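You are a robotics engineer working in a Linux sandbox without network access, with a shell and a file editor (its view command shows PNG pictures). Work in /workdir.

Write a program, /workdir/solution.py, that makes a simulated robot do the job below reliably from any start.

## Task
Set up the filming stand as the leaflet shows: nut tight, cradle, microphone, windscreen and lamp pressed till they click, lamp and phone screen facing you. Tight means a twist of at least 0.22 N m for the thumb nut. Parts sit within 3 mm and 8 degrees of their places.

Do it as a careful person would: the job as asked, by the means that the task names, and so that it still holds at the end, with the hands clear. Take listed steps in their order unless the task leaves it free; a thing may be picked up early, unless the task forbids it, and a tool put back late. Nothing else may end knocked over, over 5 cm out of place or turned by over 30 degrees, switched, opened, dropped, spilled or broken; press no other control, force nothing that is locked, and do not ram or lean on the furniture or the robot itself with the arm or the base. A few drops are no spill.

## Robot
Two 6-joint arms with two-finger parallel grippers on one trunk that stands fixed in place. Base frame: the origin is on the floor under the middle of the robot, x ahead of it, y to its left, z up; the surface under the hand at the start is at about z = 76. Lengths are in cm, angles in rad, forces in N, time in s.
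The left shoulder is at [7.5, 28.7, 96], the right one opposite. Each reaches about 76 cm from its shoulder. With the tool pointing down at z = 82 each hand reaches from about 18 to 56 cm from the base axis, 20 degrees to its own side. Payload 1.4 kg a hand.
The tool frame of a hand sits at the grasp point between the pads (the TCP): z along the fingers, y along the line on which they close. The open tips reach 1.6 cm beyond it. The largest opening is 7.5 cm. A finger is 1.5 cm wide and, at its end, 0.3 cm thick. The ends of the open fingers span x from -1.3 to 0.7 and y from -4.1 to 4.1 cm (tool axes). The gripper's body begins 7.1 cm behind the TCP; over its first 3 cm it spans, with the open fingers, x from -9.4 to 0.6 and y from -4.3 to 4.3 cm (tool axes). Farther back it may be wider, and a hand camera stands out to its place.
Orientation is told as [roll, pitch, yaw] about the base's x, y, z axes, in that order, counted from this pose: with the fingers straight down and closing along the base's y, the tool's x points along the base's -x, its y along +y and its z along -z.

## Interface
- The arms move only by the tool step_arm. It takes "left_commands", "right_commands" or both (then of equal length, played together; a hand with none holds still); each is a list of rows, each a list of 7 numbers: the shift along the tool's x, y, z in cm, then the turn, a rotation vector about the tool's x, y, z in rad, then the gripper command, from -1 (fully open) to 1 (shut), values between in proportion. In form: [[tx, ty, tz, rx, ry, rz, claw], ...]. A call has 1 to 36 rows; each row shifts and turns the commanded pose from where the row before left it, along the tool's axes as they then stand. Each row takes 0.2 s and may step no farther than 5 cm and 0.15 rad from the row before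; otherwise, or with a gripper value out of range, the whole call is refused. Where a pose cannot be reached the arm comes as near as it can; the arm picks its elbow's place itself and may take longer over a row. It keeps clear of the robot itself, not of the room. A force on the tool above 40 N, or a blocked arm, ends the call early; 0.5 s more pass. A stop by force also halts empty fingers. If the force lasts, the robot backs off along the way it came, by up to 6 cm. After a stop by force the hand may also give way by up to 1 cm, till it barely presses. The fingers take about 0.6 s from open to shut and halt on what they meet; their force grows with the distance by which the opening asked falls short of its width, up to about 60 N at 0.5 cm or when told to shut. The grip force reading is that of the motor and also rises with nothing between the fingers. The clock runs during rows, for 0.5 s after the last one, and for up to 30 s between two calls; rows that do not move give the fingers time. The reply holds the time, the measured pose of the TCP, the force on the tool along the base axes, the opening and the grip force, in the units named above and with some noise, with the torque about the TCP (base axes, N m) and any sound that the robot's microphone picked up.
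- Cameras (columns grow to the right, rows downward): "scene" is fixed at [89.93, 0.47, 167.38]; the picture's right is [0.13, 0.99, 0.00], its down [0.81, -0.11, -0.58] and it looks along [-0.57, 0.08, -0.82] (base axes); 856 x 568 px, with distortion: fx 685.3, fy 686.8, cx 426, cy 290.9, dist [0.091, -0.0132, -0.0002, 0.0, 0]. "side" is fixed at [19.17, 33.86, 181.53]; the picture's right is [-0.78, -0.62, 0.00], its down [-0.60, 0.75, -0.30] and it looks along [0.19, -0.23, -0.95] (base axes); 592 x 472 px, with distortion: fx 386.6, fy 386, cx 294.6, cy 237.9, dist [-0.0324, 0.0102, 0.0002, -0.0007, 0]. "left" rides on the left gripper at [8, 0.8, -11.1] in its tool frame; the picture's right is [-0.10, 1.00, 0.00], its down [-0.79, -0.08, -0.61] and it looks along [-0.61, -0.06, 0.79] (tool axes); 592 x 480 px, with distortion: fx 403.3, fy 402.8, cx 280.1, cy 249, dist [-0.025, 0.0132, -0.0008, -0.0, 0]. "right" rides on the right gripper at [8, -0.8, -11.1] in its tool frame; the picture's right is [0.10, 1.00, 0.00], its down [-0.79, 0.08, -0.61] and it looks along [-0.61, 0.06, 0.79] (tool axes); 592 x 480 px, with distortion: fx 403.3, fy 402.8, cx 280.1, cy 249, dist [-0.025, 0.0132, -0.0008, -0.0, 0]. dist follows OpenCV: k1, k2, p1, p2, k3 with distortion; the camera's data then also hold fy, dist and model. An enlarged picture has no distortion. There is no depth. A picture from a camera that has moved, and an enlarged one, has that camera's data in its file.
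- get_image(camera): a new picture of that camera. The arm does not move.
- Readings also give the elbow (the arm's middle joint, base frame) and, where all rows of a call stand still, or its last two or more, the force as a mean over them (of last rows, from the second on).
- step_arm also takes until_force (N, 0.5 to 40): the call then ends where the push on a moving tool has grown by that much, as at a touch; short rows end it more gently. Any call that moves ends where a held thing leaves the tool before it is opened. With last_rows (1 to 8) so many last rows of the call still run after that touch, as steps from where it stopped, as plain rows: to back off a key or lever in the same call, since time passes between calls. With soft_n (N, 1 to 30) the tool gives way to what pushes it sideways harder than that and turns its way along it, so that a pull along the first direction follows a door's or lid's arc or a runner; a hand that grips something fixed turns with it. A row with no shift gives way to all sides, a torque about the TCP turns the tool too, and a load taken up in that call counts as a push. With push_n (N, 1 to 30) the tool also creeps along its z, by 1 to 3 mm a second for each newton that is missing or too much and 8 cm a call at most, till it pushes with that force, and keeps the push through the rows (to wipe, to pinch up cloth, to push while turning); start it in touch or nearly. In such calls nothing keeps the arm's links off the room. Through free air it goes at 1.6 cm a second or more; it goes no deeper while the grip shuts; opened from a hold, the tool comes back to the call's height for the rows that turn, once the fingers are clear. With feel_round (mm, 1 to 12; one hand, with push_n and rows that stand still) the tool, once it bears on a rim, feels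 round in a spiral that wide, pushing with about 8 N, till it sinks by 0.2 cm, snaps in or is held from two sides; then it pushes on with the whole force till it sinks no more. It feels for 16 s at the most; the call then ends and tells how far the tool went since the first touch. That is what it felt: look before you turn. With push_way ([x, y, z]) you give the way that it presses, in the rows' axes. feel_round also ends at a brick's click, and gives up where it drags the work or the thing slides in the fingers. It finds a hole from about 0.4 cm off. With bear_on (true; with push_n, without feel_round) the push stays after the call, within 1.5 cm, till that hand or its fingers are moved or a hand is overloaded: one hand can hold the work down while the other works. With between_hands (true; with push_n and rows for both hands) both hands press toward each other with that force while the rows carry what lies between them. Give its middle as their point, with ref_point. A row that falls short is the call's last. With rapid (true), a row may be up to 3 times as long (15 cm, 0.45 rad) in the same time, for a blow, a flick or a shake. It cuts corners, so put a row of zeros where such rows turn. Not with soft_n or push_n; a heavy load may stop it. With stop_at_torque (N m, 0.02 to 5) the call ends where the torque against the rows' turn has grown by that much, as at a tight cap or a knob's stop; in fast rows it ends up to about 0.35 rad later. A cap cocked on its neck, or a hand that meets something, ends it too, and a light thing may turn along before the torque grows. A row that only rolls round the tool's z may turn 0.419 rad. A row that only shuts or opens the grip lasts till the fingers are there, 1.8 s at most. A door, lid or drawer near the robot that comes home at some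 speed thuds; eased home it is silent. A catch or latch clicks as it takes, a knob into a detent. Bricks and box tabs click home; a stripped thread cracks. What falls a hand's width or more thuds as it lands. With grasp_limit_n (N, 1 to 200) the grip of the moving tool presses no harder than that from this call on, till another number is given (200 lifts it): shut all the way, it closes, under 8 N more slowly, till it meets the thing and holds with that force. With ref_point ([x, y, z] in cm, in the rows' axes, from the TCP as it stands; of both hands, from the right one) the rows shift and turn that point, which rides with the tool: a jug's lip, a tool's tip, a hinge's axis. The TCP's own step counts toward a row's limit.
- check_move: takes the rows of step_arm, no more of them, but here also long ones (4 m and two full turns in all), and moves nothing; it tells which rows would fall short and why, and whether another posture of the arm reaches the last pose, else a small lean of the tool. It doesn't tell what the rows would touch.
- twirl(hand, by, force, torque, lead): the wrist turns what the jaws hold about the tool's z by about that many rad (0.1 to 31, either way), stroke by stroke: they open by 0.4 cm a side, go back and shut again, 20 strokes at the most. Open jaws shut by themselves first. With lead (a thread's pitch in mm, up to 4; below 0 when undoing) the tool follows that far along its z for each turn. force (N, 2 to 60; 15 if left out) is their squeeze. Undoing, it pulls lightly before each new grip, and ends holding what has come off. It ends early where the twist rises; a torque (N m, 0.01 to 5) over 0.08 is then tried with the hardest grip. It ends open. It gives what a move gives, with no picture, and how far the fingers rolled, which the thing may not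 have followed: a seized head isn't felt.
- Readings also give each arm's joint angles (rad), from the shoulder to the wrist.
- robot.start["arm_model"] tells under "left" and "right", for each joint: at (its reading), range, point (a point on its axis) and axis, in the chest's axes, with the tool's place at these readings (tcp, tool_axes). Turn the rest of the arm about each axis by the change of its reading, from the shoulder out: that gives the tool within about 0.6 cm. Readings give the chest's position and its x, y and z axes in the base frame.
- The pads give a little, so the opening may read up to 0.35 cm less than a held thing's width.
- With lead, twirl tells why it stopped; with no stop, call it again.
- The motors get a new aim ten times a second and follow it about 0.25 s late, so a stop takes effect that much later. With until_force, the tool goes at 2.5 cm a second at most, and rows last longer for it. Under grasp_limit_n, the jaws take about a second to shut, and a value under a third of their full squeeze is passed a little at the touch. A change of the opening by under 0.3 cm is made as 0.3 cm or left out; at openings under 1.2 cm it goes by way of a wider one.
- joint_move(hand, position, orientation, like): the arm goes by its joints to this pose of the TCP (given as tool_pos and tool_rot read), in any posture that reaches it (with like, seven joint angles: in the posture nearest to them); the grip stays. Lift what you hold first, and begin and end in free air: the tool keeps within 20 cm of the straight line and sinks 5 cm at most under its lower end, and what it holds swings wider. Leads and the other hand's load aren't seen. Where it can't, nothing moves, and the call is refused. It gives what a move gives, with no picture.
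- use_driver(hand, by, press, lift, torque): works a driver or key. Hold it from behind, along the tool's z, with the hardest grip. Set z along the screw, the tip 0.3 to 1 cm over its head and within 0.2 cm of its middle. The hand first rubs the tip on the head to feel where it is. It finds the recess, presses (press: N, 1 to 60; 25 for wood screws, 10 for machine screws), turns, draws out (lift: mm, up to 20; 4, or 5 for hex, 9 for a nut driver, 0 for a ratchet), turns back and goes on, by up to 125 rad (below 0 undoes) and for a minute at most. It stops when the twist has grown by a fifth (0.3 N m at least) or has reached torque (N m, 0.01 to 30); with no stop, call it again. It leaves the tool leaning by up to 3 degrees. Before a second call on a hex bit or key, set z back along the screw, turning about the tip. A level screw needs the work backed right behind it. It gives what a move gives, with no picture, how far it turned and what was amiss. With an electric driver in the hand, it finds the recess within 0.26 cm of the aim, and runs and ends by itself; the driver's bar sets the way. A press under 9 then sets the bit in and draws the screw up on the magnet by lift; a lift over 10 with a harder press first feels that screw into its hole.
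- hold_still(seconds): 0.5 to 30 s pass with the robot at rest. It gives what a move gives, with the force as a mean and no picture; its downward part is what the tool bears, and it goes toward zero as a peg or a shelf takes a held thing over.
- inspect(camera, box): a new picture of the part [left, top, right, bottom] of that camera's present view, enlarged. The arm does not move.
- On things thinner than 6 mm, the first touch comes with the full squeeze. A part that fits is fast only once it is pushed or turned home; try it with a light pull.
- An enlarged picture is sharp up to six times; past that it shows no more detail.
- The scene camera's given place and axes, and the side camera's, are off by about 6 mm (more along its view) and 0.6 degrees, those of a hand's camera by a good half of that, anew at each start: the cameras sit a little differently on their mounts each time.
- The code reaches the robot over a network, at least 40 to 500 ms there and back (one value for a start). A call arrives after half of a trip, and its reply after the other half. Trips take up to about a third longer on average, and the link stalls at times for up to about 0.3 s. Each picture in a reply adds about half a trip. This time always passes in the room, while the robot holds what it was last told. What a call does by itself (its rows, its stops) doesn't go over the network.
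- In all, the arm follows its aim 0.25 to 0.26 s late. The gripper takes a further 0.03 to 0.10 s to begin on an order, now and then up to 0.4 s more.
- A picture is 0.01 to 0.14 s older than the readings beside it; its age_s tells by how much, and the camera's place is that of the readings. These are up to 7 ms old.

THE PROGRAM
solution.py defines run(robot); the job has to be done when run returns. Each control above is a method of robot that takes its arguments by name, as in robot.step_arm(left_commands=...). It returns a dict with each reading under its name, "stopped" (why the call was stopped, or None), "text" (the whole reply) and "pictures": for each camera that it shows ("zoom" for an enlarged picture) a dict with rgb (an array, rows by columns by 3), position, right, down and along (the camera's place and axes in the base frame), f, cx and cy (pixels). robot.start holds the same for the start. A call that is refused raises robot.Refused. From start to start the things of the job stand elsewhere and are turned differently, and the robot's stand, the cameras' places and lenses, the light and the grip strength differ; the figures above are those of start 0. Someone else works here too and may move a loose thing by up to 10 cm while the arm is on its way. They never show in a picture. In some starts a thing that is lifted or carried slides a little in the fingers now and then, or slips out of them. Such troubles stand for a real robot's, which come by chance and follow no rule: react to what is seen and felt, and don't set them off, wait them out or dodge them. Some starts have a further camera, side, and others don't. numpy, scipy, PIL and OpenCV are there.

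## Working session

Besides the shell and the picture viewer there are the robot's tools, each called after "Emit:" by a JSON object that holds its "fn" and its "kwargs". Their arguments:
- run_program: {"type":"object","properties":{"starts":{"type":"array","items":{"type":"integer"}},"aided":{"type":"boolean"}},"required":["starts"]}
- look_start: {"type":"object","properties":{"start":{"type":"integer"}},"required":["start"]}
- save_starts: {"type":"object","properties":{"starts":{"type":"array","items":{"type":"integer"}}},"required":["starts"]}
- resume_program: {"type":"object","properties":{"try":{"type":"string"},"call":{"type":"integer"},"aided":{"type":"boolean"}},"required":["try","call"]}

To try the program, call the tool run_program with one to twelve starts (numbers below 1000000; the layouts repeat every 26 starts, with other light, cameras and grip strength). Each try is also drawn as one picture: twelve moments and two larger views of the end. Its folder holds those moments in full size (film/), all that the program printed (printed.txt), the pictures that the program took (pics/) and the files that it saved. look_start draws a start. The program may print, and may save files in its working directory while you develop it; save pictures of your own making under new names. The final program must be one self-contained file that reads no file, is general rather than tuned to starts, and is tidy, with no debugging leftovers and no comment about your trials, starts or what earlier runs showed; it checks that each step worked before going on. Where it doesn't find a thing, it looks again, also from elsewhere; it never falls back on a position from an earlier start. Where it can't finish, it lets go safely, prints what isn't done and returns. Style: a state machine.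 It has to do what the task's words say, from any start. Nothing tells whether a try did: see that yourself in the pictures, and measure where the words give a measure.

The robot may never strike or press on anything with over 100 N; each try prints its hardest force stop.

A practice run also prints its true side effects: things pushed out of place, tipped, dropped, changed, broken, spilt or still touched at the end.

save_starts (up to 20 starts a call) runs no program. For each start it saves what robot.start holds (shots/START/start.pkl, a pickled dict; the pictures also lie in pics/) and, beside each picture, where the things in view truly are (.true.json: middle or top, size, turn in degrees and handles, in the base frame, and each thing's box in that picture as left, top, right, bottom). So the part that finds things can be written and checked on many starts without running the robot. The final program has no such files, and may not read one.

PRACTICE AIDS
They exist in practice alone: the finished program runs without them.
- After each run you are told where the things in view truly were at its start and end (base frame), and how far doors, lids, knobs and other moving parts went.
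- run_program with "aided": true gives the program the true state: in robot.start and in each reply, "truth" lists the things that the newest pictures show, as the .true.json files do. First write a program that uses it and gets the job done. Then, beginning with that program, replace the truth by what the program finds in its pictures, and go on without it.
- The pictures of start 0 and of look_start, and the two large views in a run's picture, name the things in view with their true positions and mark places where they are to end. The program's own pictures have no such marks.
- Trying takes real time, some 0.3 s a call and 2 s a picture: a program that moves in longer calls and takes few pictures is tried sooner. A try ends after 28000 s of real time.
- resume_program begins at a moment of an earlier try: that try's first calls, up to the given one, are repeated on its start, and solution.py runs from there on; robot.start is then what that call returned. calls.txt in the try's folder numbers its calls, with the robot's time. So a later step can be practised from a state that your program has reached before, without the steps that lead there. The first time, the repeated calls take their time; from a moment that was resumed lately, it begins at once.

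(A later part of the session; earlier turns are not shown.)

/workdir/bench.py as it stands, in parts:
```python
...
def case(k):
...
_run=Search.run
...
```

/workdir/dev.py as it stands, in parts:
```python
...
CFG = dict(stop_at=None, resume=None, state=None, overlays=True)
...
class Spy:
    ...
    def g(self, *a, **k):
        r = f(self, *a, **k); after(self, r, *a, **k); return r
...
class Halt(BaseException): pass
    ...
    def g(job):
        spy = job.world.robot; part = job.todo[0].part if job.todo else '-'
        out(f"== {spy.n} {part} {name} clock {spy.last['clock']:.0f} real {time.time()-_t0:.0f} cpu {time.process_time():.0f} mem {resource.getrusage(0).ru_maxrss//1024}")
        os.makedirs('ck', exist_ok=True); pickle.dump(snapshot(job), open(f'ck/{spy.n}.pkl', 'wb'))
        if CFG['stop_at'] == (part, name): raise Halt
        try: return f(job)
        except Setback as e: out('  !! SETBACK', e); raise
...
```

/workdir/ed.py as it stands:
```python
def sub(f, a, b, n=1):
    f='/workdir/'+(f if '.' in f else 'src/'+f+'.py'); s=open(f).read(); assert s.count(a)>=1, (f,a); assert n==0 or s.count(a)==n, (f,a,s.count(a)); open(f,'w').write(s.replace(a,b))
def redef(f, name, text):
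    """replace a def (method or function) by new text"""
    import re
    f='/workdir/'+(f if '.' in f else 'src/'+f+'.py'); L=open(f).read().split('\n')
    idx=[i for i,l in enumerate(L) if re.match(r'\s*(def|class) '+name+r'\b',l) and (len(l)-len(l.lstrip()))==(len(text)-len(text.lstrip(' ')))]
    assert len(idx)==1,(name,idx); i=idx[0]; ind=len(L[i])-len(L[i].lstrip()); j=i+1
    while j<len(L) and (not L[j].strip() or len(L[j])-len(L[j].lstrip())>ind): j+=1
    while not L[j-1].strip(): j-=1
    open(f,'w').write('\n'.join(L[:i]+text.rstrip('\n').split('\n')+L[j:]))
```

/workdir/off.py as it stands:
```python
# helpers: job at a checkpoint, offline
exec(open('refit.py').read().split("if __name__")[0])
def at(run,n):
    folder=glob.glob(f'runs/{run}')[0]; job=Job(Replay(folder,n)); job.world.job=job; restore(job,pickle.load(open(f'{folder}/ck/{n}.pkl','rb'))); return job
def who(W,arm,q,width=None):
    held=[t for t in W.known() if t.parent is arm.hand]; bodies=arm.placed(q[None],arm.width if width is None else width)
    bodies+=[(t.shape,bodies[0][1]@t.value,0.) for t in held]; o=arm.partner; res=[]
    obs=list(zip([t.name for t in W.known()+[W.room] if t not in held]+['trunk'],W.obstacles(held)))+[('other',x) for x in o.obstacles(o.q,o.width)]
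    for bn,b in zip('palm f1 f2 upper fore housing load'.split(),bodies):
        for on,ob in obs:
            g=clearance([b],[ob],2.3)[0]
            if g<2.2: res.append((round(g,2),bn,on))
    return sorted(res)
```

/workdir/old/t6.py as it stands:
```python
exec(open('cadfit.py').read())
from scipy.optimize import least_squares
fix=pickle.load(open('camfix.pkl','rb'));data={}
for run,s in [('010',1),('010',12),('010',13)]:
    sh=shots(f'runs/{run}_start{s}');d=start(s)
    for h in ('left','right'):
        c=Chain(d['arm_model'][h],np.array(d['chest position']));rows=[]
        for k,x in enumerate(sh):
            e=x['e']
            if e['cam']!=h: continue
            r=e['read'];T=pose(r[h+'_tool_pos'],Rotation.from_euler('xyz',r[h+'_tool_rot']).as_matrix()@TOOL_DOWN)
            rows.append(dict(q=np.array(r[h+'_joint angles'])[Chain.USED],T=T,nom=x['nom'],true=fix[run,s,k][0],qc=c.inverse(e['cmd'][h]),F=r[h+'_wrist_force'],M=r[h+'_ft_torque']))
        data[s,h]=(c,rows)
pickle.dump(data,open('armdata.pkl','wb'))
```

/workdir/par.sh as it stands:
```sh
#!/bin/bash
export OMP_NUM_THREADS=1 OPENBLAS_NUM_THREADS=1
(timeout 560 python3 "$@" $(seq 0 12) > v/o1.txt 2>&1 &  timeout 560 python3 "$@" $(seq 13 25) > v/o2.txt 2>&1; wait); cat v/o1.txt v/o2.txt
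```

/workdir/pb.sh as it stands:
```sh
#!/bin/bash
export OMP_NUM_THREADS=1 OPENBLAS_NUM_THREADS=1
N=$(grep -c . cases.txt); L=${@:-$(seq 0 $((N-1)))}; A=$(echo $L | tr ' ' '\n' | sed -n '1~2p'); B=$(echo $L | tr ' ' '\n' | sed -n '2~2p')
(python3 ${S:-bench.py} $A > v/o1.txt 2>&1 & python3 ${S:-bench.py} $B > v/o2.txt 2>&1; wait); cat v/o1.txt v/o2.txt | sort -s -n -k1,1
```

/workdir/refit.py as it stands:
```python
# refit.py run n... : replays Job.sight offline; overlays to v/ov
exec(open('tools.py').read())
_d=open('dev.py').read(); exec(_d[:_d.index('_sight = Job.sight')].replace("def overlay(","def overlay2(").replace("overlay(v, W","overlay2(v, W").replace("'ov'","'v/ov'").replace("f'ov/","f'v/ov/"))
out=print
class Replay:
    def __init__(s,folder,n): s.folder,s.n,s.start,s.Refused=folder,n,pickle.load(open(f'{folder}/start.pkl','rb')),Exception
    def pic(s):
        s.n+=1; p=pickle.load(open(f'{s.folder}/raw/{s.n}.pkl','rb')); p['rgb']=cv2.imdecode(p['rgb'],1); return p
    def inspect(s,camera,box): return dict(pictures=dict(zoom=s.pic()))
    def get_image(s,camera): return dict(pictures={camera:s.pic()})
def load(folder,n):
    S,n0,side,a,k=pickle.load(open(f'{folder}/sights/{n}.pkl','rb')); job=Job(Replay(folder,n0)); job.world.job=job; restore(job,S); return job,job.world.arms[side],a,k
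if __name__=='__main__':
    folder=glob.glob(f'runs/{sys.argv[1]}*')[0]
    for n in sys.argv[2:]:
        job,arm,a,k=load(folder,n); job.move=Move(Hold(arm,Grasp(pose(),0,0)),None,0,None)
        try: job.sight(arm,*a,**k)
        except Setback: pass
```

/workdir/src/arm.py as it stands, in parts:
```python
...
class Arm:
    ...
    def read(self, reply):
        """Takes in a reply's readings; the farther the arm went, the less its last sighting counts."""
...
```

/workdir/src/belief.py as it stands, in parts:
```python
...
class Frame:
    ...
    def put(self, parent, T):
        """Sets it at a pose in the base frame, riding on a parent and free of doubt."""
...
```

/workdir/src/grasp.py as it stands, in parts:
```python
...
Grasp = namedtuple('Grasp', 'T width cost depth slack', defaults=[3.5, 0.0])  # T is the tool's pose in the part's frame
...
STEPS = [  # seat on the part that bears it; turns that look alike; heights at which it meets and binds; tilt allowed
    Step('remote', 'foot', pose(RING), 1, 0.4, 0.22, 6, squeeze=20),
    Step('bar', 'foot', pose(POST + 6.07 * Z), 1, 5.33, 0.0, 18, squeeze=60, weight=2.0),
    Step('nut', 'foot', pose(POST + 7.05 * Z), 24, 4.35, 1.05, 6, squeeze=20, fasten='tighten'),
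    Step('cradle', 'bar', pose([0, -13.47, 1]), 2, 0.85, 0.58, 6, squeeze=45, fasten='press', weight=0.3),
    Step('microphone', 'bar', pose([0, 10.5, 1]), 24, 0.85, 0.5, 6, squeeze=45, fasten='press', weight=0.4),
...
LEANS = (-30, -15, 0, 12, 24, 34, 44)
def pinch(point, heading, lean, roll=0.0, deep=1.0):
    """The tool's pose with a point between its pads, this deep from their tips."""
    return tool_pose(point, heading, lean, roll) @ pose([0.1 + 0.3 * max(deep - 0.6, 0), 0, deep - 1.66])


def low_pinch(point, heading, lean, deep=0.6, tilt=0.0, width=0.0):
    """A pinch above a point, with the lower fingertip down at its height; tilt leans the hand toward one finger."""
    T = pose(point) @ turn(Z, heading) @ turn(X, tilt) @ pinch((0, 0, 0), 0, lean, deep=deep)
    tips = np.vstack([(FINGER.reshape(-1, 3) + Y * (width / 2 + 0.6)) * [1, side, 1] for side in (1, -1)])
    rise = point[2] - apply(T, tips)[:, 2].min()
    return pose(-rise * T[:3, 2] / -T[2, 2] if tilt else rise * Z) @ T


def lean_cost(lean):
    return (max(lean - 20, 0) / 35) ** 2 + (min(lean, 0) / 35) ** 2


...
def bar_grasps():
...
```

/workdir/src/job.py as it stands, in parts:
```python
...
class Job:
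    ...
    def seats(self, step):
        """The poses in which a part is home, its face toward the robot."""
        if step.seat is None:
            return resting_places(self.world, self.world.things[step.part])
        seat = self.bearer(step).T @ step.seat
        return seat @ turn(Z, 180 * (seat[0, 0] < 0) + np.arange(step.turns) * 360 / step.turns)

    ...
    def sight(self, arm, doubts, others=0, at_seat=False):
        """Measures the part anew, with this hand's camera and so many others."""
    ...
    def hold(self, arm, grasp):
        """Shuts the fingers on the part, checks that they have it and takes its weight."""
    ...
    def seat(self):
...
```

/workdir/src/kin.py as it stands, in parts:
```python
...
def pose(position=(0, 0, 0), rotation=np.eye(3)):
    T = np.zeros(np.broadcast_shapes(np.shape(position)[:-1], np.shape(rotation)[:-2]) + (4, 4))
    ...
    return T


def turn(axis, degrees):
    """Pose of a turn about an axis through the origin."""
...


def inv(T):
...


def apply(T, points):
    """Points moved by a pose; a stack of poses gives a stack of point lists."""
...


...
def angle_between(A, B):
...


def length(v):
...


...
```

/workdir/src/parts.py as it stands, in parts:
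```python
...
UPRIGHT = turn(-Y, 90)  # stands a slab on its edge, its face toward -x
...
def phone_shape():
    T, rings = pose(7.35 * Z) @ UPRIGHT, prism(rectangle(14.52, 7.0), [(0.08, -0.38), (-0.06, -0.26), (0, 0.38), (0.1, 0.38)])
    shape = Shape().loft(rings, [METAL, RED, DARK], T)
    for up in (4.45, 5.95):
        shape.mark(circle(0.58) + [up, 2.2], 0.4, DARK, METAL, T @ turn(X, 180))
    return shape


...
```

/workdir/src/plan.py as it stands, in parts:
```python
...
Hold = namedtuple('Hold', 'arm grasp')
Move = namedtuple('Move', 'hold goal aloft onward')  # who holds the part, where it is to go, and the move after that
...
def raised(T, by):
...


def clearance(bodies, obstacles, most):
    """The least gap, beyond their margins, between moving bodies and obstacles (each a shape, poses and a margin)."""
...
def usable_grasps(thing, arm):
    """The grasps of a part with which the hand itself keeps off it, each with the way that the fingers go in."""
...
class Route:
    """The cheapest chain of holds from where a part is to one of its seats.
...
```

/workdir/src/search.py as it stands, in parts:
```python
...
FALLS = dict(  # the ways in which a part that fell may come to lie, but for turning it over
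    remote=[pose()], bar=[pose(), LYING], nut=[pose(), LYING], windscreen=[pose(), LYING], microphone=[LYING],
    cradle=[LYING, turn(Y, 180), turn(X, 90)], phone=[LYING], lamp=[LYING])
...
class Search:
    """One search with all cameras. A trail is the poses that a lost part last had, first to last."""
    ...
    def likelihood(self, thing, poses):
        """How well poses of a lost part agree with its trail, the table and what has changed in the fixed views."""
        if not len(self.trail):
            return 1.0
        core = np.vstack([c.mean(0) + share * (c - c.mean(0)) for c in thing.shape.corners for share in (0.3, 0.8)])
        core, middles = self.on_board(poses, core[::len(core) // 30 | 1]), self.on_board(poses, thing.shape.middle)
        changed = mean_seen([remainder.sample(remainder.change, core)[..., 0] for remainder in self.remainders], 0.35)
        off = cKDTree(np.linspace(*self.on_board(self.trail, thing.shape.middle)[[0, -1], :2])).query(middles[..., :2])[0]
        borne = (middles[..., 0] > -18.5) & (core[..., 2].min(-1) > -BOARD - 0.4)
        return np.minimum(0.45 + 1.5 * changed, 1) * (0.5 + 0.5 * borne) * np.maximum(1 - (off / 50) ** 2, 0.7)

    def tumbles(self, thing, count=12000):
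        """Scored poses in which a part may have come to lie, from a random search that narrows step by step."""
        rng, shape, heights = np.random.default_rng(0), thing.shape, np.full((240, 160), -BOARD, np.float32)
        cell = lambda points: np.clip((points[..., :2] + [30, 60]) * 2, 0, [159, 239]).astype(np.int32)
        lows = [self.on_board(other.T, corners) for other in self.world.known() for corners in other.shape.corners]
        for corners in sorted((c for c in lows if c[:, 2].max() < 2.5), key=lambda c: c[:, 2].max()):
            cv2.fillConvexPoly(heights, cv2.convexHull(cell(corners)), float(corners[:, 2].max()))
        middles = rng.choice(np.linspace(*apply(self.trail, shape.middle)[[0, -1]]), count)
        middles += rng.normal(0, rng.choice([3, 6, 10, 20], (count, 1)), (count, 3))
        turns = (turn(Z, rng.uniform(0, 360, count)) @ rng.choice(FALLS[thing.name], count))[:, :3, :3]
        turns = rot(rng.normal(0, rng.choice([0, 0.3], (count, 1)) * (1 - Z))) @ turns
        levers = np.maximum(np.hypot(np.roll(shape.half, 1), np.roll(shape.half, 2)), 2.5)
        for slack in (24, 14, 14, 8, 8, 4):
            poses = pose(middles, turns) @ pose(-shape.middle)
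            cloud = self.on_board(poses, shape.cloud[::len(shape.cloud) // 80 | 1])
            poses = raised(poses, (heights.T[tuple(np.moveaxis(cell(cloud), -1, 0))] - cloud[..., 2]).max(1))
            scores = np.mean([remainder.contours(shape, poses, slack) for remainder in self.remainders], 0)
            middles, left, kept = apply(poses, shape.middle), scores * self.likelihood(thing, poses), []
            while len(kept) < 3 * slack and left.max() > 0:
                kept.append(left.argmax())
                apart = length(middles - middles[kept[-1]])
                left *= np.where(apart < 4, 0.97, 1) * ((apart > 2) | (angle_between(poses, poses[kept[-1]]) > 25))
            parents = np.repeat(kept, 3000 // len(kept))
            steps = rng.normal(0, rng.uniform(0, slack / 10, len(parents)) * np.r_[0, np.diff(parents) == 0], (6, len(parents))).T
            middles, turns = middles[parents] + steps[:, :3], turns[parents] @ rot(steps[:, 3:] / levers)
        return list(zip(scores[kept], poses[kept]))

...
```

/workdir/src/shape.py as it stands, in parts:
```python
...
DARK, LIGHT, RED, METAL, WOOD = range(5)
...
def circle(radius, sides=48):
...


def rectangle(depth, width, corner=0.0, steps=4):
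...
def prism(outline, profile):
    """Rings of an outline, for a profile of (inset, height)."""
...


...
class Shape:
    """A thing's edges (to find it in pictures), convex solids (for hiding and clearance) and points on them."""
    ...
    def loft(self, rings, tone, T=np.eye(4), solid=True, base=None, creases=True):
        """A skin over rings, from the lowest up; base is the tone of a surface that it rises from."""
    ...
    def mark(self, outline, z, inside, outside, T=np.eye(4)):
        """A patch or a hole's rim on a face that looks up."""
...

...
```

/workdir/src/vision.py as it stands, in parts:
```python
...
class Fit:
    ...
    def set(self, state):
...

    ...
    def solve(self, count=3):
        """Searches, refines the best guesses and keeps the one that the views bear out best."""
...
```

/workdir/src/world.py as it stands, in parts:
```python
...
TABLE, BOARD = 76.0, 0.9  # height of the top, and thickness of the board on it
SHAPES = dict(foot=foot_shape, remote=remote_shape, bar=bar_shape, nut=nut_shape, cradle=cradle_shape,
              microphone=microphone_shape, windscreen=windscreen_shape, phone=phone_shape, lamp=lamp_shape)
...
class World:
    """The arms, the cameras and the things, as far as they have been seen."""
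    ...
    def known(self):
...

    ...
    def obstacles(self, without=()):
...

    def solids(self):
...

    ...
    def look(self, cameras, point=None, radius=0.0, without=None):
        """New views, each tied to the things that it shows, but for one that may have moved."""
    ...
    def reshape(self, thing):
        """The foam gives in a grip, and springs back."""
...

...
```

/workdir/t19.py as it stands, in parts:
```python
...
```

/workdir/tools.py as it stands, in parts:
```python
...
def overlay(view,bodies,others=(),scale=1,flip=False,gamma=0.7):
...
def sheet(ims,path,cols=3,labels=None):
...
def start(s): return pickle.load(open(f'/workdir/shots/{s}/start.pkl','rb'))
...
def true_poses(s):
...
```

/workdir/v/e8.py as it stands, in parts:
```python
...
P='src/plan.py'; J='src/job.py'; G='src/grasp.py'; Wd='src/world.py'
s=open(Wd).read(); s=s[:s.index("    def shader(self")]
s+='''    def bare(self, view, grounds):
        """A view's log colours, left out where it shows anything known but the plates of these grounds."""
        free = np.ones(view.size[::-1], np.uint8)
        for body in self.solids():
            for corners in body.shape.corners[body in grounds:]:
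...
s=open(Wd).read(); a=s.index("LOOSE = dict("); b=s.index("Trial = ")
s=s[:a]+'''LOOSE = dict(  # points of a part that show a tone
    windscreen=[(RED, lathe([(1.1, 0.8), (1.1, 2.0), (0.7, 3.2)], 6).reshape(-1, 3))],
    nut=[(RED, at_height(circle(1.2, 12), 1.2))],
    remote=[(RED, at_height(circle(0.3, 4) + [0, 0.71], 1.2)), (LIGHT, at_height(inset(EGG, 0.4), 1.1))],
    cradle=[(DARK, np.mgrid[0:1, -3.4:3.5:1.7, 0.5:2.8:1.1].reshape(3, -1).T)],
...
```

```bash
cd /workdir && cat > t26.py <<'E'
exec(open('off.py').read()); out=lambda *a:0; CFG['overlays']=False; cv2.setNumThreads(1)
def mk(profile,tones,lens=True):
    def f():
        T=pose(7.35*Z)@UPRIGHT; s=Shape().loft(prism(rectangle(14.52,7.0),profile),tones,T)
        for up in (4.45,5.95)*lens: s.mark(circle(0.58)+[up,2.2],0.4,DARK,METAL,T@turn(X,180))
        return s
    return f
old=[(-0.06,-0.26),(0,0.38),(0.1,0.38)]
V=[mk(old,[RED,DARK],False),mk([(0.08,-0.38)]+old,[METAL,RED,DARK]),mk(old,[METAL,DARK]),mk([(0.08,-0.38)]+old,[METAL,METAL,DARK])]
for run in sys.argv[1:]:
  run='033_start'+run
  for n in [int(l.split()[0]) for l in open(f'runs/{run}/log.txt') if 'see phone' in l][:-1]:
    R=[]
    for v in V:
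        SHAPES['phone']=v
        try:
            job,arm,a,k=load(f'runs/{run}',n); W=job.world; job.move=Move(Hold(arm,Grasp(pose(),0,0)),None,0,None); got=[]
            f=W.measure; W.measure=lambda *a,**k:(got.append(f(*a,**k)),got[-1])[1]
            job.sight(arm,*a,**k)
        except Exception as e: break
        R.append((got[0][0],inv(arm.hand.T)@W.things['phone'].T))
    if len(R)==len(V): print(run[9:],n,*[f'{q:.2f}' for q,_ in R],'|',*[f'{((inv(R[0][1])@T)[:3,3]*10).round(1)}' for _,T in R[1:]],flush=True)
E
S=t26.py ./pb.sh 22 43 18 25 | sed 's/  */ /g' | tee v/o.txt | awk '{for(i=3;i<7;i++)s[i]+=$i; n++; print} END{print s[3]/n,s[4]/n,s[5]/n,s[6]/n}'
```

```text
18 434 0.54 0.47 0.59 0.66 | [-0. 0. -0.] [-0.6 0.1 -0.1] [-0.8 0.1 -0.2]
18 436 0.65 0.65 0.70 0.70 | [-0. 0. -0.] [ 0.1 -0. -0. ] [ 0.1 -0. -0. ]
18 438 0.90 0.90 0.90 0.90 | [-0. 0. 0.] [0. 0. 0.] [-0. 0. 0.]
18 443 0.82 0.95 0.82 0.95 | [ 0.9 -0.1 -0.9] [ 0.1 -0. -0.1] [ 0.9 -0.1 -0.9]
18 450 0.72 0.62 0.67 0.66 | [-0.7 0. 0.7] [ 0.1 -0. -0.1] [-0.7 0. 0.7]
18 456 0.58 0.62 0.62 0.65 | [-0.1 0.1 0. ] [ 0. -0. -0.] [-0.1 -0.1 0.1]
18 464 0.80 0.80 0.80 0.80 | [0. 0. 0.] [0. 0. 0.] [0. 0. 0.]
18 468 0.67 0.67 0.68 0.68 | [-0. -0. -0.] [ 0.3 0.1 -0. ] [ 0.3 0.1 -0. ]
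22 357 0.50 0.48 0.60 0.60 | [ 0. -0.1 -0.1] [0.7 1.2 0. ] [-0.4 -1. -0.3]
22 360 0.52 0.52 0.62 0.70 | [-0.3 -0.2 -0. ] [ 0.4 0.3 -0.2] [ 0. 0.1 -0.1]
22 363 0.50 0.44 0.51 0.77 | [ 1.4 -0.6 -0. ] [ 0.1 -0.2 0.1] [ 2.2 -0.3 0.1]
22 371 0.66 0.63 0.65 0.66 | [0.1 0.3 0.9] [0.1 0.1 1.6] [0.2 0.4 0.8]
22 377 0.61 0.51 0.75 0.87 | [-0.9 0. 0.7] [-0.3 -0. 0.2] [-0.9 0. 0.7]
22 380 0.77 0.77 0.77 0.77 | [0. 0. 0.] [-0. 0. -0.] [-0. 0. -0.]
22 382 0.77 0.77 0.77 0.77 | [0. 0. 0.] [0. 0. 0.] [0. 0. 0.]
22 392 0.79 0.76 0.80 0.80 | [-0.1 -0. -0. ] [-0. -0. -0.] [-0.1 -0. -0. ]
22 400 0.68 0.67 0.73 0.74 | [-0.2 -0. 0.8] [ 0. 0. -0.2] [ 1.7 -1. 0.1]
22 405 0.54 0.65 0.63 0.75 | [-0. -0. 0.] [3.5 0.8 1.2] [-0. 0. 0.]
22 411 0.85 0.85 0.85 0.85 | [0. 0. 0.] [0. 0. 0.] [0. 0. 0.]
22 415 0.66 0.68 0.66 0.68 | [ 0.8 -0.1 0.7] [0. 0. 0.] [ 0.8 -0.1 0.7]
25 348 0.59 0.45 0.61 0.66 | [-1.2 1.1 -0. ] [-0.1 0. 0. ] [-1.2 1.1 -0.1]
25 351 0.63 0.58 0.63 0.66 | [ 0.8 0.4 -0. ] [ 0.1 -0. 0. ] [-0.6 0.3 -0. ]
25 353 0.68 0.48 0.68 0.69 | [-0.3 0. -0.1] [ 0. -0. 0.] [-0.5 -0. -0.1]
25 361 0.63 0.45 0.61 0.68 | [-0.4 -0.1 0.2] [ 0.3 -2.1 1.8] [-0.6 -1.4 0.4]
25 368 0.58 0.53 0.55 0.67 | [0.7 1.3 1.9] [0.6 1.1 1.7] [0.7 1.3 1.9]
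25 374 0.63 0.51 0.62 0.68 | [-0.2 -1.3 2.3] [-0.4 -1.9 2.2] [0.9 7.5 6.3]
25 382 0.67 0.64 0.69 0.68 | [-2.2 1. -0.4] [-0. 0. -0.] [-0.6 0. 0. ]
25 386 0.83 0.55 0.85 0.82 | [1.9 0.3 0.4] [ 0. -0. 0.] [-0.5 0.1 0.1]
43 464 0.64 0.55 0.68 0.73 | [-0.7 -1.4 -0.2] [2.9 0.1 0.7] [2.6 0.1 0.6]
43 467 0.67 0.67 0.67 0.67 | [-0. 0. 0.] [0. 0. 0.] [-0. 0. 0.]
43 469 0.70 0.70 0.70 0.70 | [-0. -0. -0.] [0. 0. 0.] [-0. -0. -0.]
43 475 0.68 0.87 0.73 0.87 | [ 1. 0.1 -0.5] [ 0.9 0.1 -0.4] [ 1. 0.1 -0.5]
43 482 0.66 0.63 0.65 0.74 | [-0.2 0.1 0.9] [-0.2 0.1 0.8] [-0. 0. 0.8]
43 488 0.77 0.76 0.77 0.78 | [ 0. -0. -0.] [-0. 0. 0.] [-0. 0. 0.]
43 496 0.69 0.69 0.69 0.69 | [0. 0. 0.] [0. 0. 0.] [0. 0. 0.]
43 500 0.80 0.80 0.80 0.79 | [-0. -0. -0.] [-0. -0. 0.] [-0. -0. -0.]
0.677222 0.646389 0.695833 0.735278
```

```bash
cd /workdir && grep -E "see phone" runs/033_start25/log.txt | cut -c1-200; python3 - <<'E'
exec(open('ed.py').read())
sub('parts',"[METAL, RED, DARK], T)","[METAL, METAL, DARK], T)")
E
./pb.sh 16 19 25 28 32 31; cat > v/t.py <<'E'
exec(open('bench.py').read().split("if __name__")[0])
job,thing,want=case(31); W=job.world
S=Search(W,[thing],[*job.picked_at,thing.T]); r=_run(S); T=r[thing][0][1]; ims=[]
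for v in W.look(W.lenses,apply(T,thing.shape.middle),17):
    ims.append(overlay(v,W.known(),W.solids()))
sheet(ims,'v/m.png',2)
E
python3 v/t.py
```

```text
  348 see phone 0.59 [left:0.51 scene:0.43] togrip [-18.5   5.7 -97.2]mm [ 1.4  0.7 -0. ]
  351 see phone 0.63 [left:0.50] togrip [  4.3   2.9 -51.7]mm [-0.5 -0.   1. ]
  353 see phone 0.68 [left:0.52] togrip [ 2.9 -2.4 -1.9]mm [ 0.6 -0.1  0.1]
  361 see phone 0.63 [left:0.44 scene:0.48] inhand 
  368 see phone 0.58 [left:0.67 right:0.76 scene:0.87] inhand [-1.1 -3.   0. ]mm [-0.3 -0.4 -1.8] toseat [ 5.6 -2.4 63.6]mm [ 1.6  0.5 -0.4] sd [0.35 0.49 0.73]
  374 see phone 0.63 [left:0.59 right:0.76 scene:0.84] inhand [ 0.3  2.  -1.8]mm [ 0.1 -0.1  0. ] toseat [ 7.2 -2.4 36.4]mm [-0.5 -1.4  0.3] sd [0.24 0.36 0.4 ]
  382 see phone 0.67 [left:0.61] inhand [-0.6 -0.1 -0.3]mm [ 0.   0.3 -0.5] toseat [-0.2  0.5 -1.7]mm [-0.   0.1 -0.6] sd [0.49 1.47 0.84]
  386 see phone 0.83 [left:0.60] toseat [-0.7  0.1 -0.1]mm [ 1.4  0.1 -1. ] sd [0.51 0.86 0.53]
  439 see phone 0.61 [left:0.68 right:0.74 scene:0.70 side:0.66]
16 034_start0 285 phone ok  0.69 [ 50.4 -22.3  83.9] [-0.  0.  1.] z [0. 0. 1.] from [ 51. -17.  90.] 36deg 17s
19 034_start10 373 phone ok  0.69 [ 60.4 -32.1  84. ] [-0.  0.  1.] z [0. 0. 1.] from [55. -8. 96.] 54deg 28s
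25 034_start3 344 phone ok  0.47 [ 51.5 -34.   78.9] [ 1.   0.  -0.3] z [ 0.  -1.  -0.3] from [ 50. -25.  93.] 118deg 43s
28 034_start7 211 phone ok  0.74 [ 55.4 -27.3  84.1] [-0.  0.  1.] z [0. 0. 1.] from [ 56. -27.  91.] 3deg 19s
31 034_start8 155 bar BAD 0.59 [30.7 13.1 77.1] [ 0.9  0.  -0.5] z [-0.9  0.  -0.5] from [35. 12. 85.] 119deg 53s
32 034_start8 258 phone ok  0.49 [ 49.4 -25.5  77.6] [ 1.  -0.  -0.2] z [ 0.1 -1.  -0.2] from [ 49. -18.  92.] 106deg 30s
```

View /workdir/v/m.png

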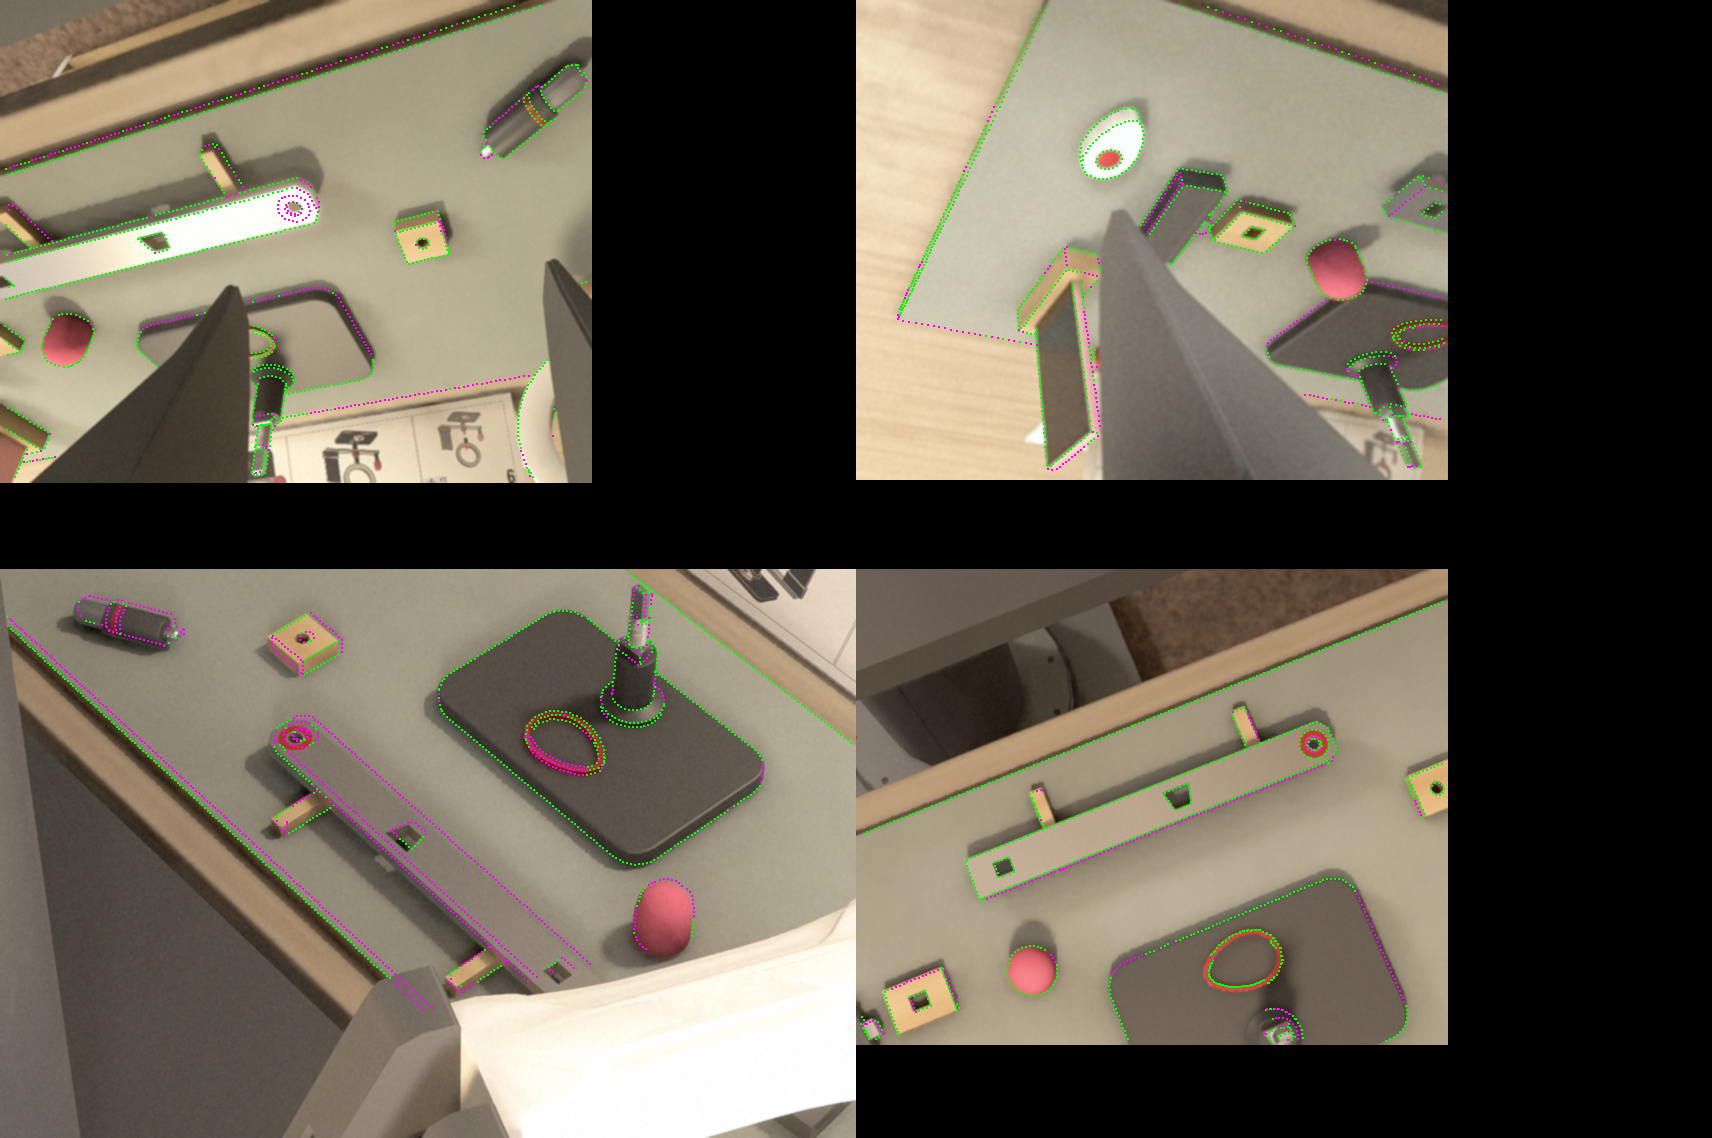

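```bash
cd /workdir && cat > v/e4.py <<'E'
exec(open('ed.py').read())
sub('search',"        borne = (middles[..., 0] > -18.5) & (core[..., 2].min(-1) > -BOARD - 0.4)\n",
"        heights = core[..., 2] + BOARD * (np.abs(core[..., :2]) > [16.5, 42.5]).any(-1)\n        borne = (middles[..., 0] > -18.5) & (heights.min(-1) > -0.3)\n")
sub('cases.txt',"034_start8 155 30.9 13.3 77.6 0 0 1","034_start8 155 31 13.2 78.2 0.5 0 0.87")
E
python3 v/e4.py; time ./pb.sh | cut -c1-95 | awk '/BAD/{print} {n++; printf "%s:%s ", $1, $6} END{print n}'; ./par.sh t19.py | sed 's/[{}(),'"'"']//g' | cut -c1-120 | awk 'NF>8{m=1; for(i=3;i<22;i+=4) if($i<m)m=$i; d=0; for(i=4;i<23;i+=4) if($i>d)d=$i; printf "%s:%s/%s ", $1,m,d}'
```

```text
0:0.78 1:0.63 2:0.73 3:0.63 4:0.61 5:0.77 6:0.67 7:0.87 8:0.79 9:0.75 10:0.62 11:0.52 12:0.67 13:0.84 14:0.72 15:0.86 16:0.69 17:0.64 18:0.80 19:0.69 20:0.69 21:0.72 22:0.69 23:0.53 24:0.81 25:0.47 26:0.56 27:0.74 28:0.74 29:0.54 30:0.54 31:0.55 32:0.49 33 034_start0 175 bar BAD 0.58 [34.   7.2 77.9] [-0.8 -0.  -0.6] z [ 0.8  0.  -0.6] from [35.  
33:0.58 34
Still running in the background as job /tmp/bash_jobs.1000/feb11e1fe224 (pid 6794).
real	8m15.967s
user	14m37.379s
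sys	0m8.176s
```

```bash
cd /workdir && sleep 120; cat /tmp/bash_jobs.1000/feb11e1fe224/stdout | tail -1; cat > v/e5.py <<'E'
exec(open('ed.py').read())
sub('search',"            while len(kept) < 3 * slack","            forms = (turns * np.log(shape.half) @ turns.swapaxes(1, 2)).reshape(-1, 9)\n            while len(kept) < 3 * slack")
sub('search',"(angle_between(poses, poses[kept[-1]]) > 25)","(length(forms - forms[kept[-1]]) > 0.55)")
E
python3 v/e5.py; ./pb.sh 33 31 15 24 3 4 25 32 10 17 | cut -c1-95
```

```text
33:0.58 34

[0.17, 0.25, 0.17]
[0.15, 0.23, 0.16]

[0.12, 0.19, 0.11]
[0.2, 0.29, 0.21]
3 031_start17 824 lamp ok  0.65 [62.6 26.7 77.6] [-1.  0.  0.] z [-1.  -0.2  0. ] from [55. 40.
4 031_start17 957 lamp ok  0.63 [65.  44.8 77.6] [-1.   0.1 -0.1] z [ 0.6  0.8 -0.1] from [55. 
10 033_start23 312 cradl ok  0.62 [31.4 -7.5 77.3] [-1. -0. -0.] z [ 1. -0. -0.] from [32. -7. 
15 034_start0 122 bar ok  0.86 [34.8  7.4 77.9] [-0.5 -0.   0.9] z [0.5 0.  0.9] from [39.  6. 
17 034_start10 68 micro ok  0.43 [48.4 26.2 77.7] [-1.   0.1  0. ] z [-0. -1.  0.] from [43. 20
24 034_start3 175 bar ok  0.81 [33.7 -2.  78. ] [-0.5  0.   0.9] z [0.5 0.  0.9] from [38. -4. 
25 034_start3 344 phone ok  0.47 [ 51.5 -34.   78.9] [ 1.   0.  -0.3] z [ 0.  -1.  -0.3] from [
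25 {'win': (0.66, 0.2, 3), 'nut': (0.76, 0.0, 0), 'rem': (0.7, 0.1, 0), 'cra': (0.57, 0.1, 0), 
31 034_start8 155 bar ok  0.55 [31.  13.2 78.2] [0.5 0.  0.9] z [-0.5  0.   0.9] from [35. 12. 
32 034_start8 258 phone ok  0.49 [ 49.4 -25.5  77.6] [ 1.  -0.  -0.2] z [ 0.1 -1.  -0.2] from [
33 034_start0 175 bar ok  0.73 [35.3  7.2 78.2] [-1. -0. -0.] z [ 1.  0. -0.] from [35.  8. 77.
```

```bash
cd /workdir && cat t22.py; echo ------; cat t6.py
```

```text
exec(open('off.py').read())
np.set_printoptions(precision=2,suppress=True,linewidth=200)
for run in sys.argv[1:]:
    start=pickle.load(open(f'runs/{run}/start.pkl','rb')); D=[]
    stops=[int(l.split()[1]) for l in open(f'runs/{run}/log.txt') if l.startswith('   >>') and ('stopped' in l or 'out of reach' in l)]
    f=open(f'runs/{run}/lags.pkl','rb')
    while True:
        try: D.append(pickle.load(f))
        except EOFError: break
    for side in HANDS:
      ch=Chain(start['arm_model'][side],np.array(start['chest position']))
      for a,b in zip([0]+stops,stops+[9999]):
        A=[];y=[];J=[]
        for d in D:
            if d['side']!=side or d['loaded'] or d['held'] in('bar','phone','lamp') or not a<d['n']<b: continue
            t=np.vstack([d['before'],d['target']]); way=np.sign(t[-1]-t[-2]); Ji=np.linalg.inv(adjoint(pose([-40,0,-90]))@ch.twists(d['q']))
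            for j in range(6):
                if way[j]*(d['q']-d['before'])[j]>0.02 and abs(d['cmd']-d['q'])[j]<.3:
                    r=np.zeros(24); r[j]=1; r[6+j]=way[j]; r[12:18]=Ji[j]
                    tw=ch.twists(d['q'])[:,j]; c=apply(ch.forward(d['q']),np.array([-3,0,-13.])); r[18+j]=np.r_[Z,np.cross(c,Z)]@tw/Arm.STIFFNESS[j]
                    A.append(r); y.append((d['cmd']-d['q'])[j]); J.append(j)
        if len(y)<80: continue
        A,y,J=map(np.array,(A,y,J)); s=f'{run} {side[0]} {a}'
        for cols in (np.r_[:12],np.r_[:18],np.r_[:12,18:24],np.r_[:24]):
            w=np.ones(len(y))
            for _ in range(6):
                x=np.linalg.lstsq(A[:,cols]*w[:,None],y*w,rcond=1e-6)[0]; e=y-A[:,cols]@x; w=1/np.sqrt(1+(e/.004)**2)
            s+=' | '+' '.join(f'{np.degrees(np.abs(e[J==j]).mean()):.2f}' for j in (1,2,3))
        print(s,'E',x[12:15]*10,np.degrees(x[15:18]),'W',x[19:22])
------
exec(open('tools.py').read())
class Fake: pass
def hl(T):
    z=T[:3,2]; return f"h{np.degrees(np.arctan2(z[1],z[0])):.0f} l{np.degrees(np.arccos(-z[2])):.0f}"
parts=sys.argv[1].split(','); G={}
for s in map(int,sys.argv[2:]):
    r=Fake(); r.start=start(s); W=World(r); P=true_poses(s); W.missing=set()
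    W.board.put(None,P['board'])
    for n,t in W.things.items(): t.put(W.board,P[n])
    line=f"{s} {P['board'][:2,3].round()}"
    for st in STEPS:
        th=W.things[st.part]; seats=W.things[st.on].T@st.seat@turn(Z,np.arange(st.turns)*360/st.turns)
        if st.part=='phone': seats=seats[:1]
        if st.part in parts or parts==['all']:
            if st.part not in G: G[st.part]=usable_grasps(th,W.arms['left'])
            t0=time.time()
            try:
                R=Route(W,st,G[st.part],seats,[]); m=R.solve()
                if not m: R=Route(W,st,[g._replace(slack=g.slack+.3) for g in G[st.part]],seats,[]); m=R.solve(); line+=' SLACK'
                line+=f" |{st.part[:3]} {R.cheapest()[1]:.0f} "; T=th.T
                while m:
                    line+=f"{m.hold.arm.side[0].upper()}{m.hold.grasp.width:.1f}{m.hold.grasp.T[:3,3].round().astype(int).tolist()}({hl(T@m.hold.grasp.T)}>{hl(m.goal@m.hold.grasp.T)})" if parts!=['all'] else m.hold.arm.side[0].upper()
                    if not m.onward and st.fasten=='press': line+=f'{.55/np.abs(m.hold.arm.droop(m.hold.arm.joints_for(m.goal@m.hold.grasp.T),inv(m.hold.grasp.T)[:3,3])).max():.0f}N'
                    line+='^' if m.aloft else '_' if m.onward else ''; T=m.goal; m=m.onward
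            except Setback as e: line+=f" |{st.part[:3]} FAIL"
            if time.time()-t0>3: line+=f" {time.time()-t0:.0f}s"
        th.put(W.things[st.on],seats[0] if st.part!='nut' else raised(seats[0],-1.93))
    print(line,flush=True)
```

```bash
cd /workdir && cat > t27.py <<'E'
# t27.py part starts : routes from fallen poses
exec(open('tools.py').read())
class Fake: pass
part=sys.argv[1]; G=None
def kinds(W,th,rng):
    B=W.board.T; m=pose(-th.shape.middle); home=apply(inv(B)@th.T,th.shape.middle)*[1,1,0]
    def lay(R,xy,z=0):
        T=pose(xy)@R@m; return B@raised(T,z-apply(T,th.shape.cloud)[:,2].min())
    def free(R,sd,head=180):
        for _ in range(400):
            T=lay(turn(Z,rng.uniform(-head,head))@R,home+rng.normal(0,sd,3)*[1,1,0]); c=apply(inv(B)@T,th.shape.middle)
            if abs(c[0])<16 and abs(c[1])<42 and clearance([(th.shape,raised(T,0.2)[None],0.)],W.obstacles([th]),.5)[0]>0.1: return T
    if part=='bar':
        for s in (1,-1): yield f'lean{s}',lay(turn(Y,28*s),home+[s*3.7,rng.normal(0,2),0])
        yield 'flat',free(pose(),5,15); yield 'flip',lay(turn(Y,180),home+[1,1,0],1.03); yield 'flipflat',free(turn(Y,180),5,15)
        for s in (1,-1): yield f'edge{s}',free(turn(Y,90*s),5,15)
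    elif part=='phone':
        for s in (1,-1):
            yield f'lean{s}',lay(turn(Z,90+rng.normal(0,15))@turn(Y,106*s),home+[0,3*s,0]); yield f'flat{s}',free(turn(Y,90*s),8); yield f'flat{s}',free(turn(Y,90*s),8)
    elif part=='lamp':
        for s in (1,-1,1,-1): yield f'flat{s}',free(turn(Y,90*s),10)
    elif part=='remote':
        yield 'up',free(pose(),6); yield 'flip',free(turn(Y,180),6); yield 'flip',free(turn(Y,180),6)
    else:
        for k,R in enumerate(FALLS[part]*2): yield f'f{k%len(FALLS[part])}',free(R,6)
for s in map(int,sys.argv[2:]):
    if s%2: continue
    r=Fake(); r.start=start(s); W=World(r); P=true_poses(s); W.missing=set(); W.board.put(None,P['board']); rng=np.random.default_rng(s)
    for n,t in W.things.items(): t.put(W.board,P[n])
    line=f"{s} {P['board'][:2,3].round()}"
    for st in STEPS:
        th=W.things[st.part]; seats=W.things[st.on].T@st.seat@turn(Z,np.arange(st.turns)*360/st.turns)
        if st.part==part:
            G=G or usable_grasps(th,W.arms['left'])
            for name,T in list(kinds(W,th,rng)):
                if T is None: continue
                th.put(W.board,T)
                for slack in (0,.3,.6):
                    R=Route(W,st,[g._replace(slack=g.slack+slack) for g in G],seats,[]); m=R.solve()
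                    if m: break
                line+=f' {name}:'+('FAIL'+str(apply(T,th.shape.middle)[:2].round().astype(int).tolist()) if not m else '+'*int(slack/.3))
                while m: line+=m.hold.arm.side[0].upper()+('^' if m.aloft else '_' if m.onward else ''); m=m.onward
            break
        th.put(W.things[st.on],seats[0])
    print(line,flush=True)
E
time ./par.sh t27.py bar
```

```text
0 [42. 10.] lean1:++L lean-1:++L flat:L flip:L^R flipflat:L^R edge1:R^L edge-1:R^L
2 [42. 10.] lean1:++L lean-1:++L flat:L flip:L^R flipflat:L^R edge1:L edge-1:R^L
4 [47. 10.] lean1:++L lean-1:L flat:L flip:R^L flipflat:R^L edge1:L edge-1:R^L
6 [42. -5.] lean1:++R lean-1:++R flat:R flip:L^R flipflat:L^R edge1:L^R edge-1:L^R
8 [42. 15.] lean1:++L lean-1:++L flat:L flip:R^L flipflat:L^R edge1:L edge-1:L^R
10 [52.  0.] lean1:++R lean-1:L^R flat:L^R flip:R^L flipflat:R^L edge1:R^L^R edge-1:R^L
12 [42.  5.] lean1:++L lean-1:++R flat:L flip:L^R flipflat:L^R edge1:R edge-1:R^L
14 [52.  0.] lean1:++L lean-1:R^L flat:R^L flip:R^L flipflat:R^L edge1:R^L^R edge-1:R^L
16 [47. 10.] lean1:++L lean-1:L flat:L flip:R^L flipflat:R^L edge1:L edge-1:R^L
18 [37.  0.] lean1:++R lean-1:FAIL[21, -3] flat:R flip:L^R flipflat:L^R edge1:L^R edge-1:L^R
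20 [42.  0.] lean1:++R lean-1:++R flat:L flip:L^R flipflat:L^R edge1:L edge-1:L^R
22 [42. -5.] lean1:++R lean-1:++L flat:R flip:L^R flipflat:L^R edge1:L edge-1:L^R
24 [37.  0.] lean1:++R lean-1:FAIL[21, 0] flat:L flip:L^R flipflat:FAIL[34, 0] edge1:L^R edge-1:L^R
real	3m33.997s
user	6m28.924s
sys	0m0.791s
```

```bash
cd /workdir && cat > v/e6.py <<'E'
exec(open('ed.py').read())
redef('grasp','bar_grasps','''def bar_grasps():
    for y, heading, lean in itertools.product((-5, -2.5, 0, 2.5), (90, -90), LEANS):
        cost = lean_cost(lean) + 0.1 * abs(y + 1)
        yield Grasp(pinch([0, y, 0.5], heading, lean), 3.0, cost)
        for over, tilt in itertools.product((0, 180), (0, -28, 28)):
            low = pose(0.5 * Z) @ turn(Y, over + tilt) @ low_pinch([0, y, -0.9 if tilt else -0.3], heading, lean)
            yield Grasp(low, 3.0 + 0.1 * bool(tilt), cost + (5 if over or tilt else 3))
    for y, heading, roll in itertools.product((-9, -6, -3.5, 3.5, 6), (-40, -20, 0, 20, 40, 160, 180, 200), (90, -90)):
        yield Grasp(pinch([0, y, 0.5], heading, 90, roll, 1.2), 1.0, 0.5 + 0.1 * abs(y + 1) + 3 * (heading > 90))
''')
E
python3 v/e6.py; sed -i 's/if s%2: continue/if s not in (0,4,6,8,10,5,18,19,20,21,15): continue/' t27.py; time ./par.sh t27.py bar; time ./par.sh t27.py phone
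```

```text
0 [42. 10.] lean1:L^R lean-1:R^L flat:L flip:L^R flipflat:L^R edge1:R^L edge-1:R^L
4 [47. 10.] lean1:R^L lean-1:L flat:L flip:R^L flipflat:R^L edge1:L edge-1:R^L
5 [37. 15.] lean1:R^L lean-1:FAIL[21, 11] flat:L flip:L^R flipflat:L^R edge1:L^R edge-1:++R^L
6 [42. -5.] lean1:L^R lean-1:R^L flat:R flip:L^R flipflat:L^R edge1:L^R edge-1:L^R
8 [42. 15.] lean1:R^L lean-1:R^L flat:L flip:R^L flipflat:L^R edge1:L edge-1:L^R
10 [52.  0.] lean1:R^L lean-1:L^R flat:L^R flip:R^L flipflat:R^L edge1:R^L^R edge-1:R^L
15 [47.  0.] lean1:L^R lean-1:R flat:R flip:L^R flipflat:L^R edge1:L edge-1:R^L
18 [37.  0.] lean1:L^R lean-1:FAIL[21, -3] flat:R flip:L^R flipflat:L^R edge1:L^R edge-1:L^R
19 [47. -5.] lean1:L^R lean-1:R flat:R flip:L^R flipflat:L^R edge1:L edge-1:L^R
20 [42.  0.] lean1:L^R lean-1:R^L flat:L flip:L^R flipflat:L^R edge1:L edge-1:L^R
21 [52.  5.] lean1:L^R lean-1:R^L flat:L^R flip:R^L flipflat:L^R edge1:L edge-1:R^L
0 [42. 10.] lean1:R flat1:R^L flat1:R lean-1:R^L flat-1:R^L flat-1:R^L
4 [47. 10.] lean1:R^L flat1:++R^L flat1:R^L lean-1:R^L flat-1:R^L flat-1:FAIL[63, -14]
5 [37. 15.] lean1:R flat1:R^L flat1:R lean-1:R^L flat-1:R^L flat-1:R^L
6 [42. -5.] lean1:R^L flat1:R flat1:R lean-1:R^L flat-1:R^L flat-1:R^L
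8 [42. 15.] lean1:R^L flat1:R flat1:R lean-1:R^L flat-1:R^L flat-1:R^L
10 [52.  0.] lean1:R^L^R flat1:R^L^R flat1:R lean-1:R^L flat-1:FAIL[68, -24] flat-1:R^L
15 [47.  0.] lean1:R^L^R flat1:R^L^R flat1:++R^L lean-1:R^L flat-1:FAIL[62, -24] flat-1:R^L
18 [37.  0.] lean1:R^L flat1:R flat1:R lean-1:R^L flat-1:R^L flat-1:R^L
19 [47. -5.] lean1:R^L^R flat1:R flat1:R^L^R lean-1:R^L flat-1:++R^L flat-1:R^L
20 [42.  0.] lean1:R^L flat1:R flat1:FAIL[55, -19] lean-1:R^L flat-1:R^L flat-1:R^L
21 [52.  5.] lean1:++R^L flat1:R^L^R flat1:FAIL[60, -14] lean-1:++R^L flat-1:R^L flat-1:R^L
real	2m46.825s
user	4m50.028s
sys	0m0.770s

real	2m31.826s
user	4m38.076s
sys	0m1.086s
```

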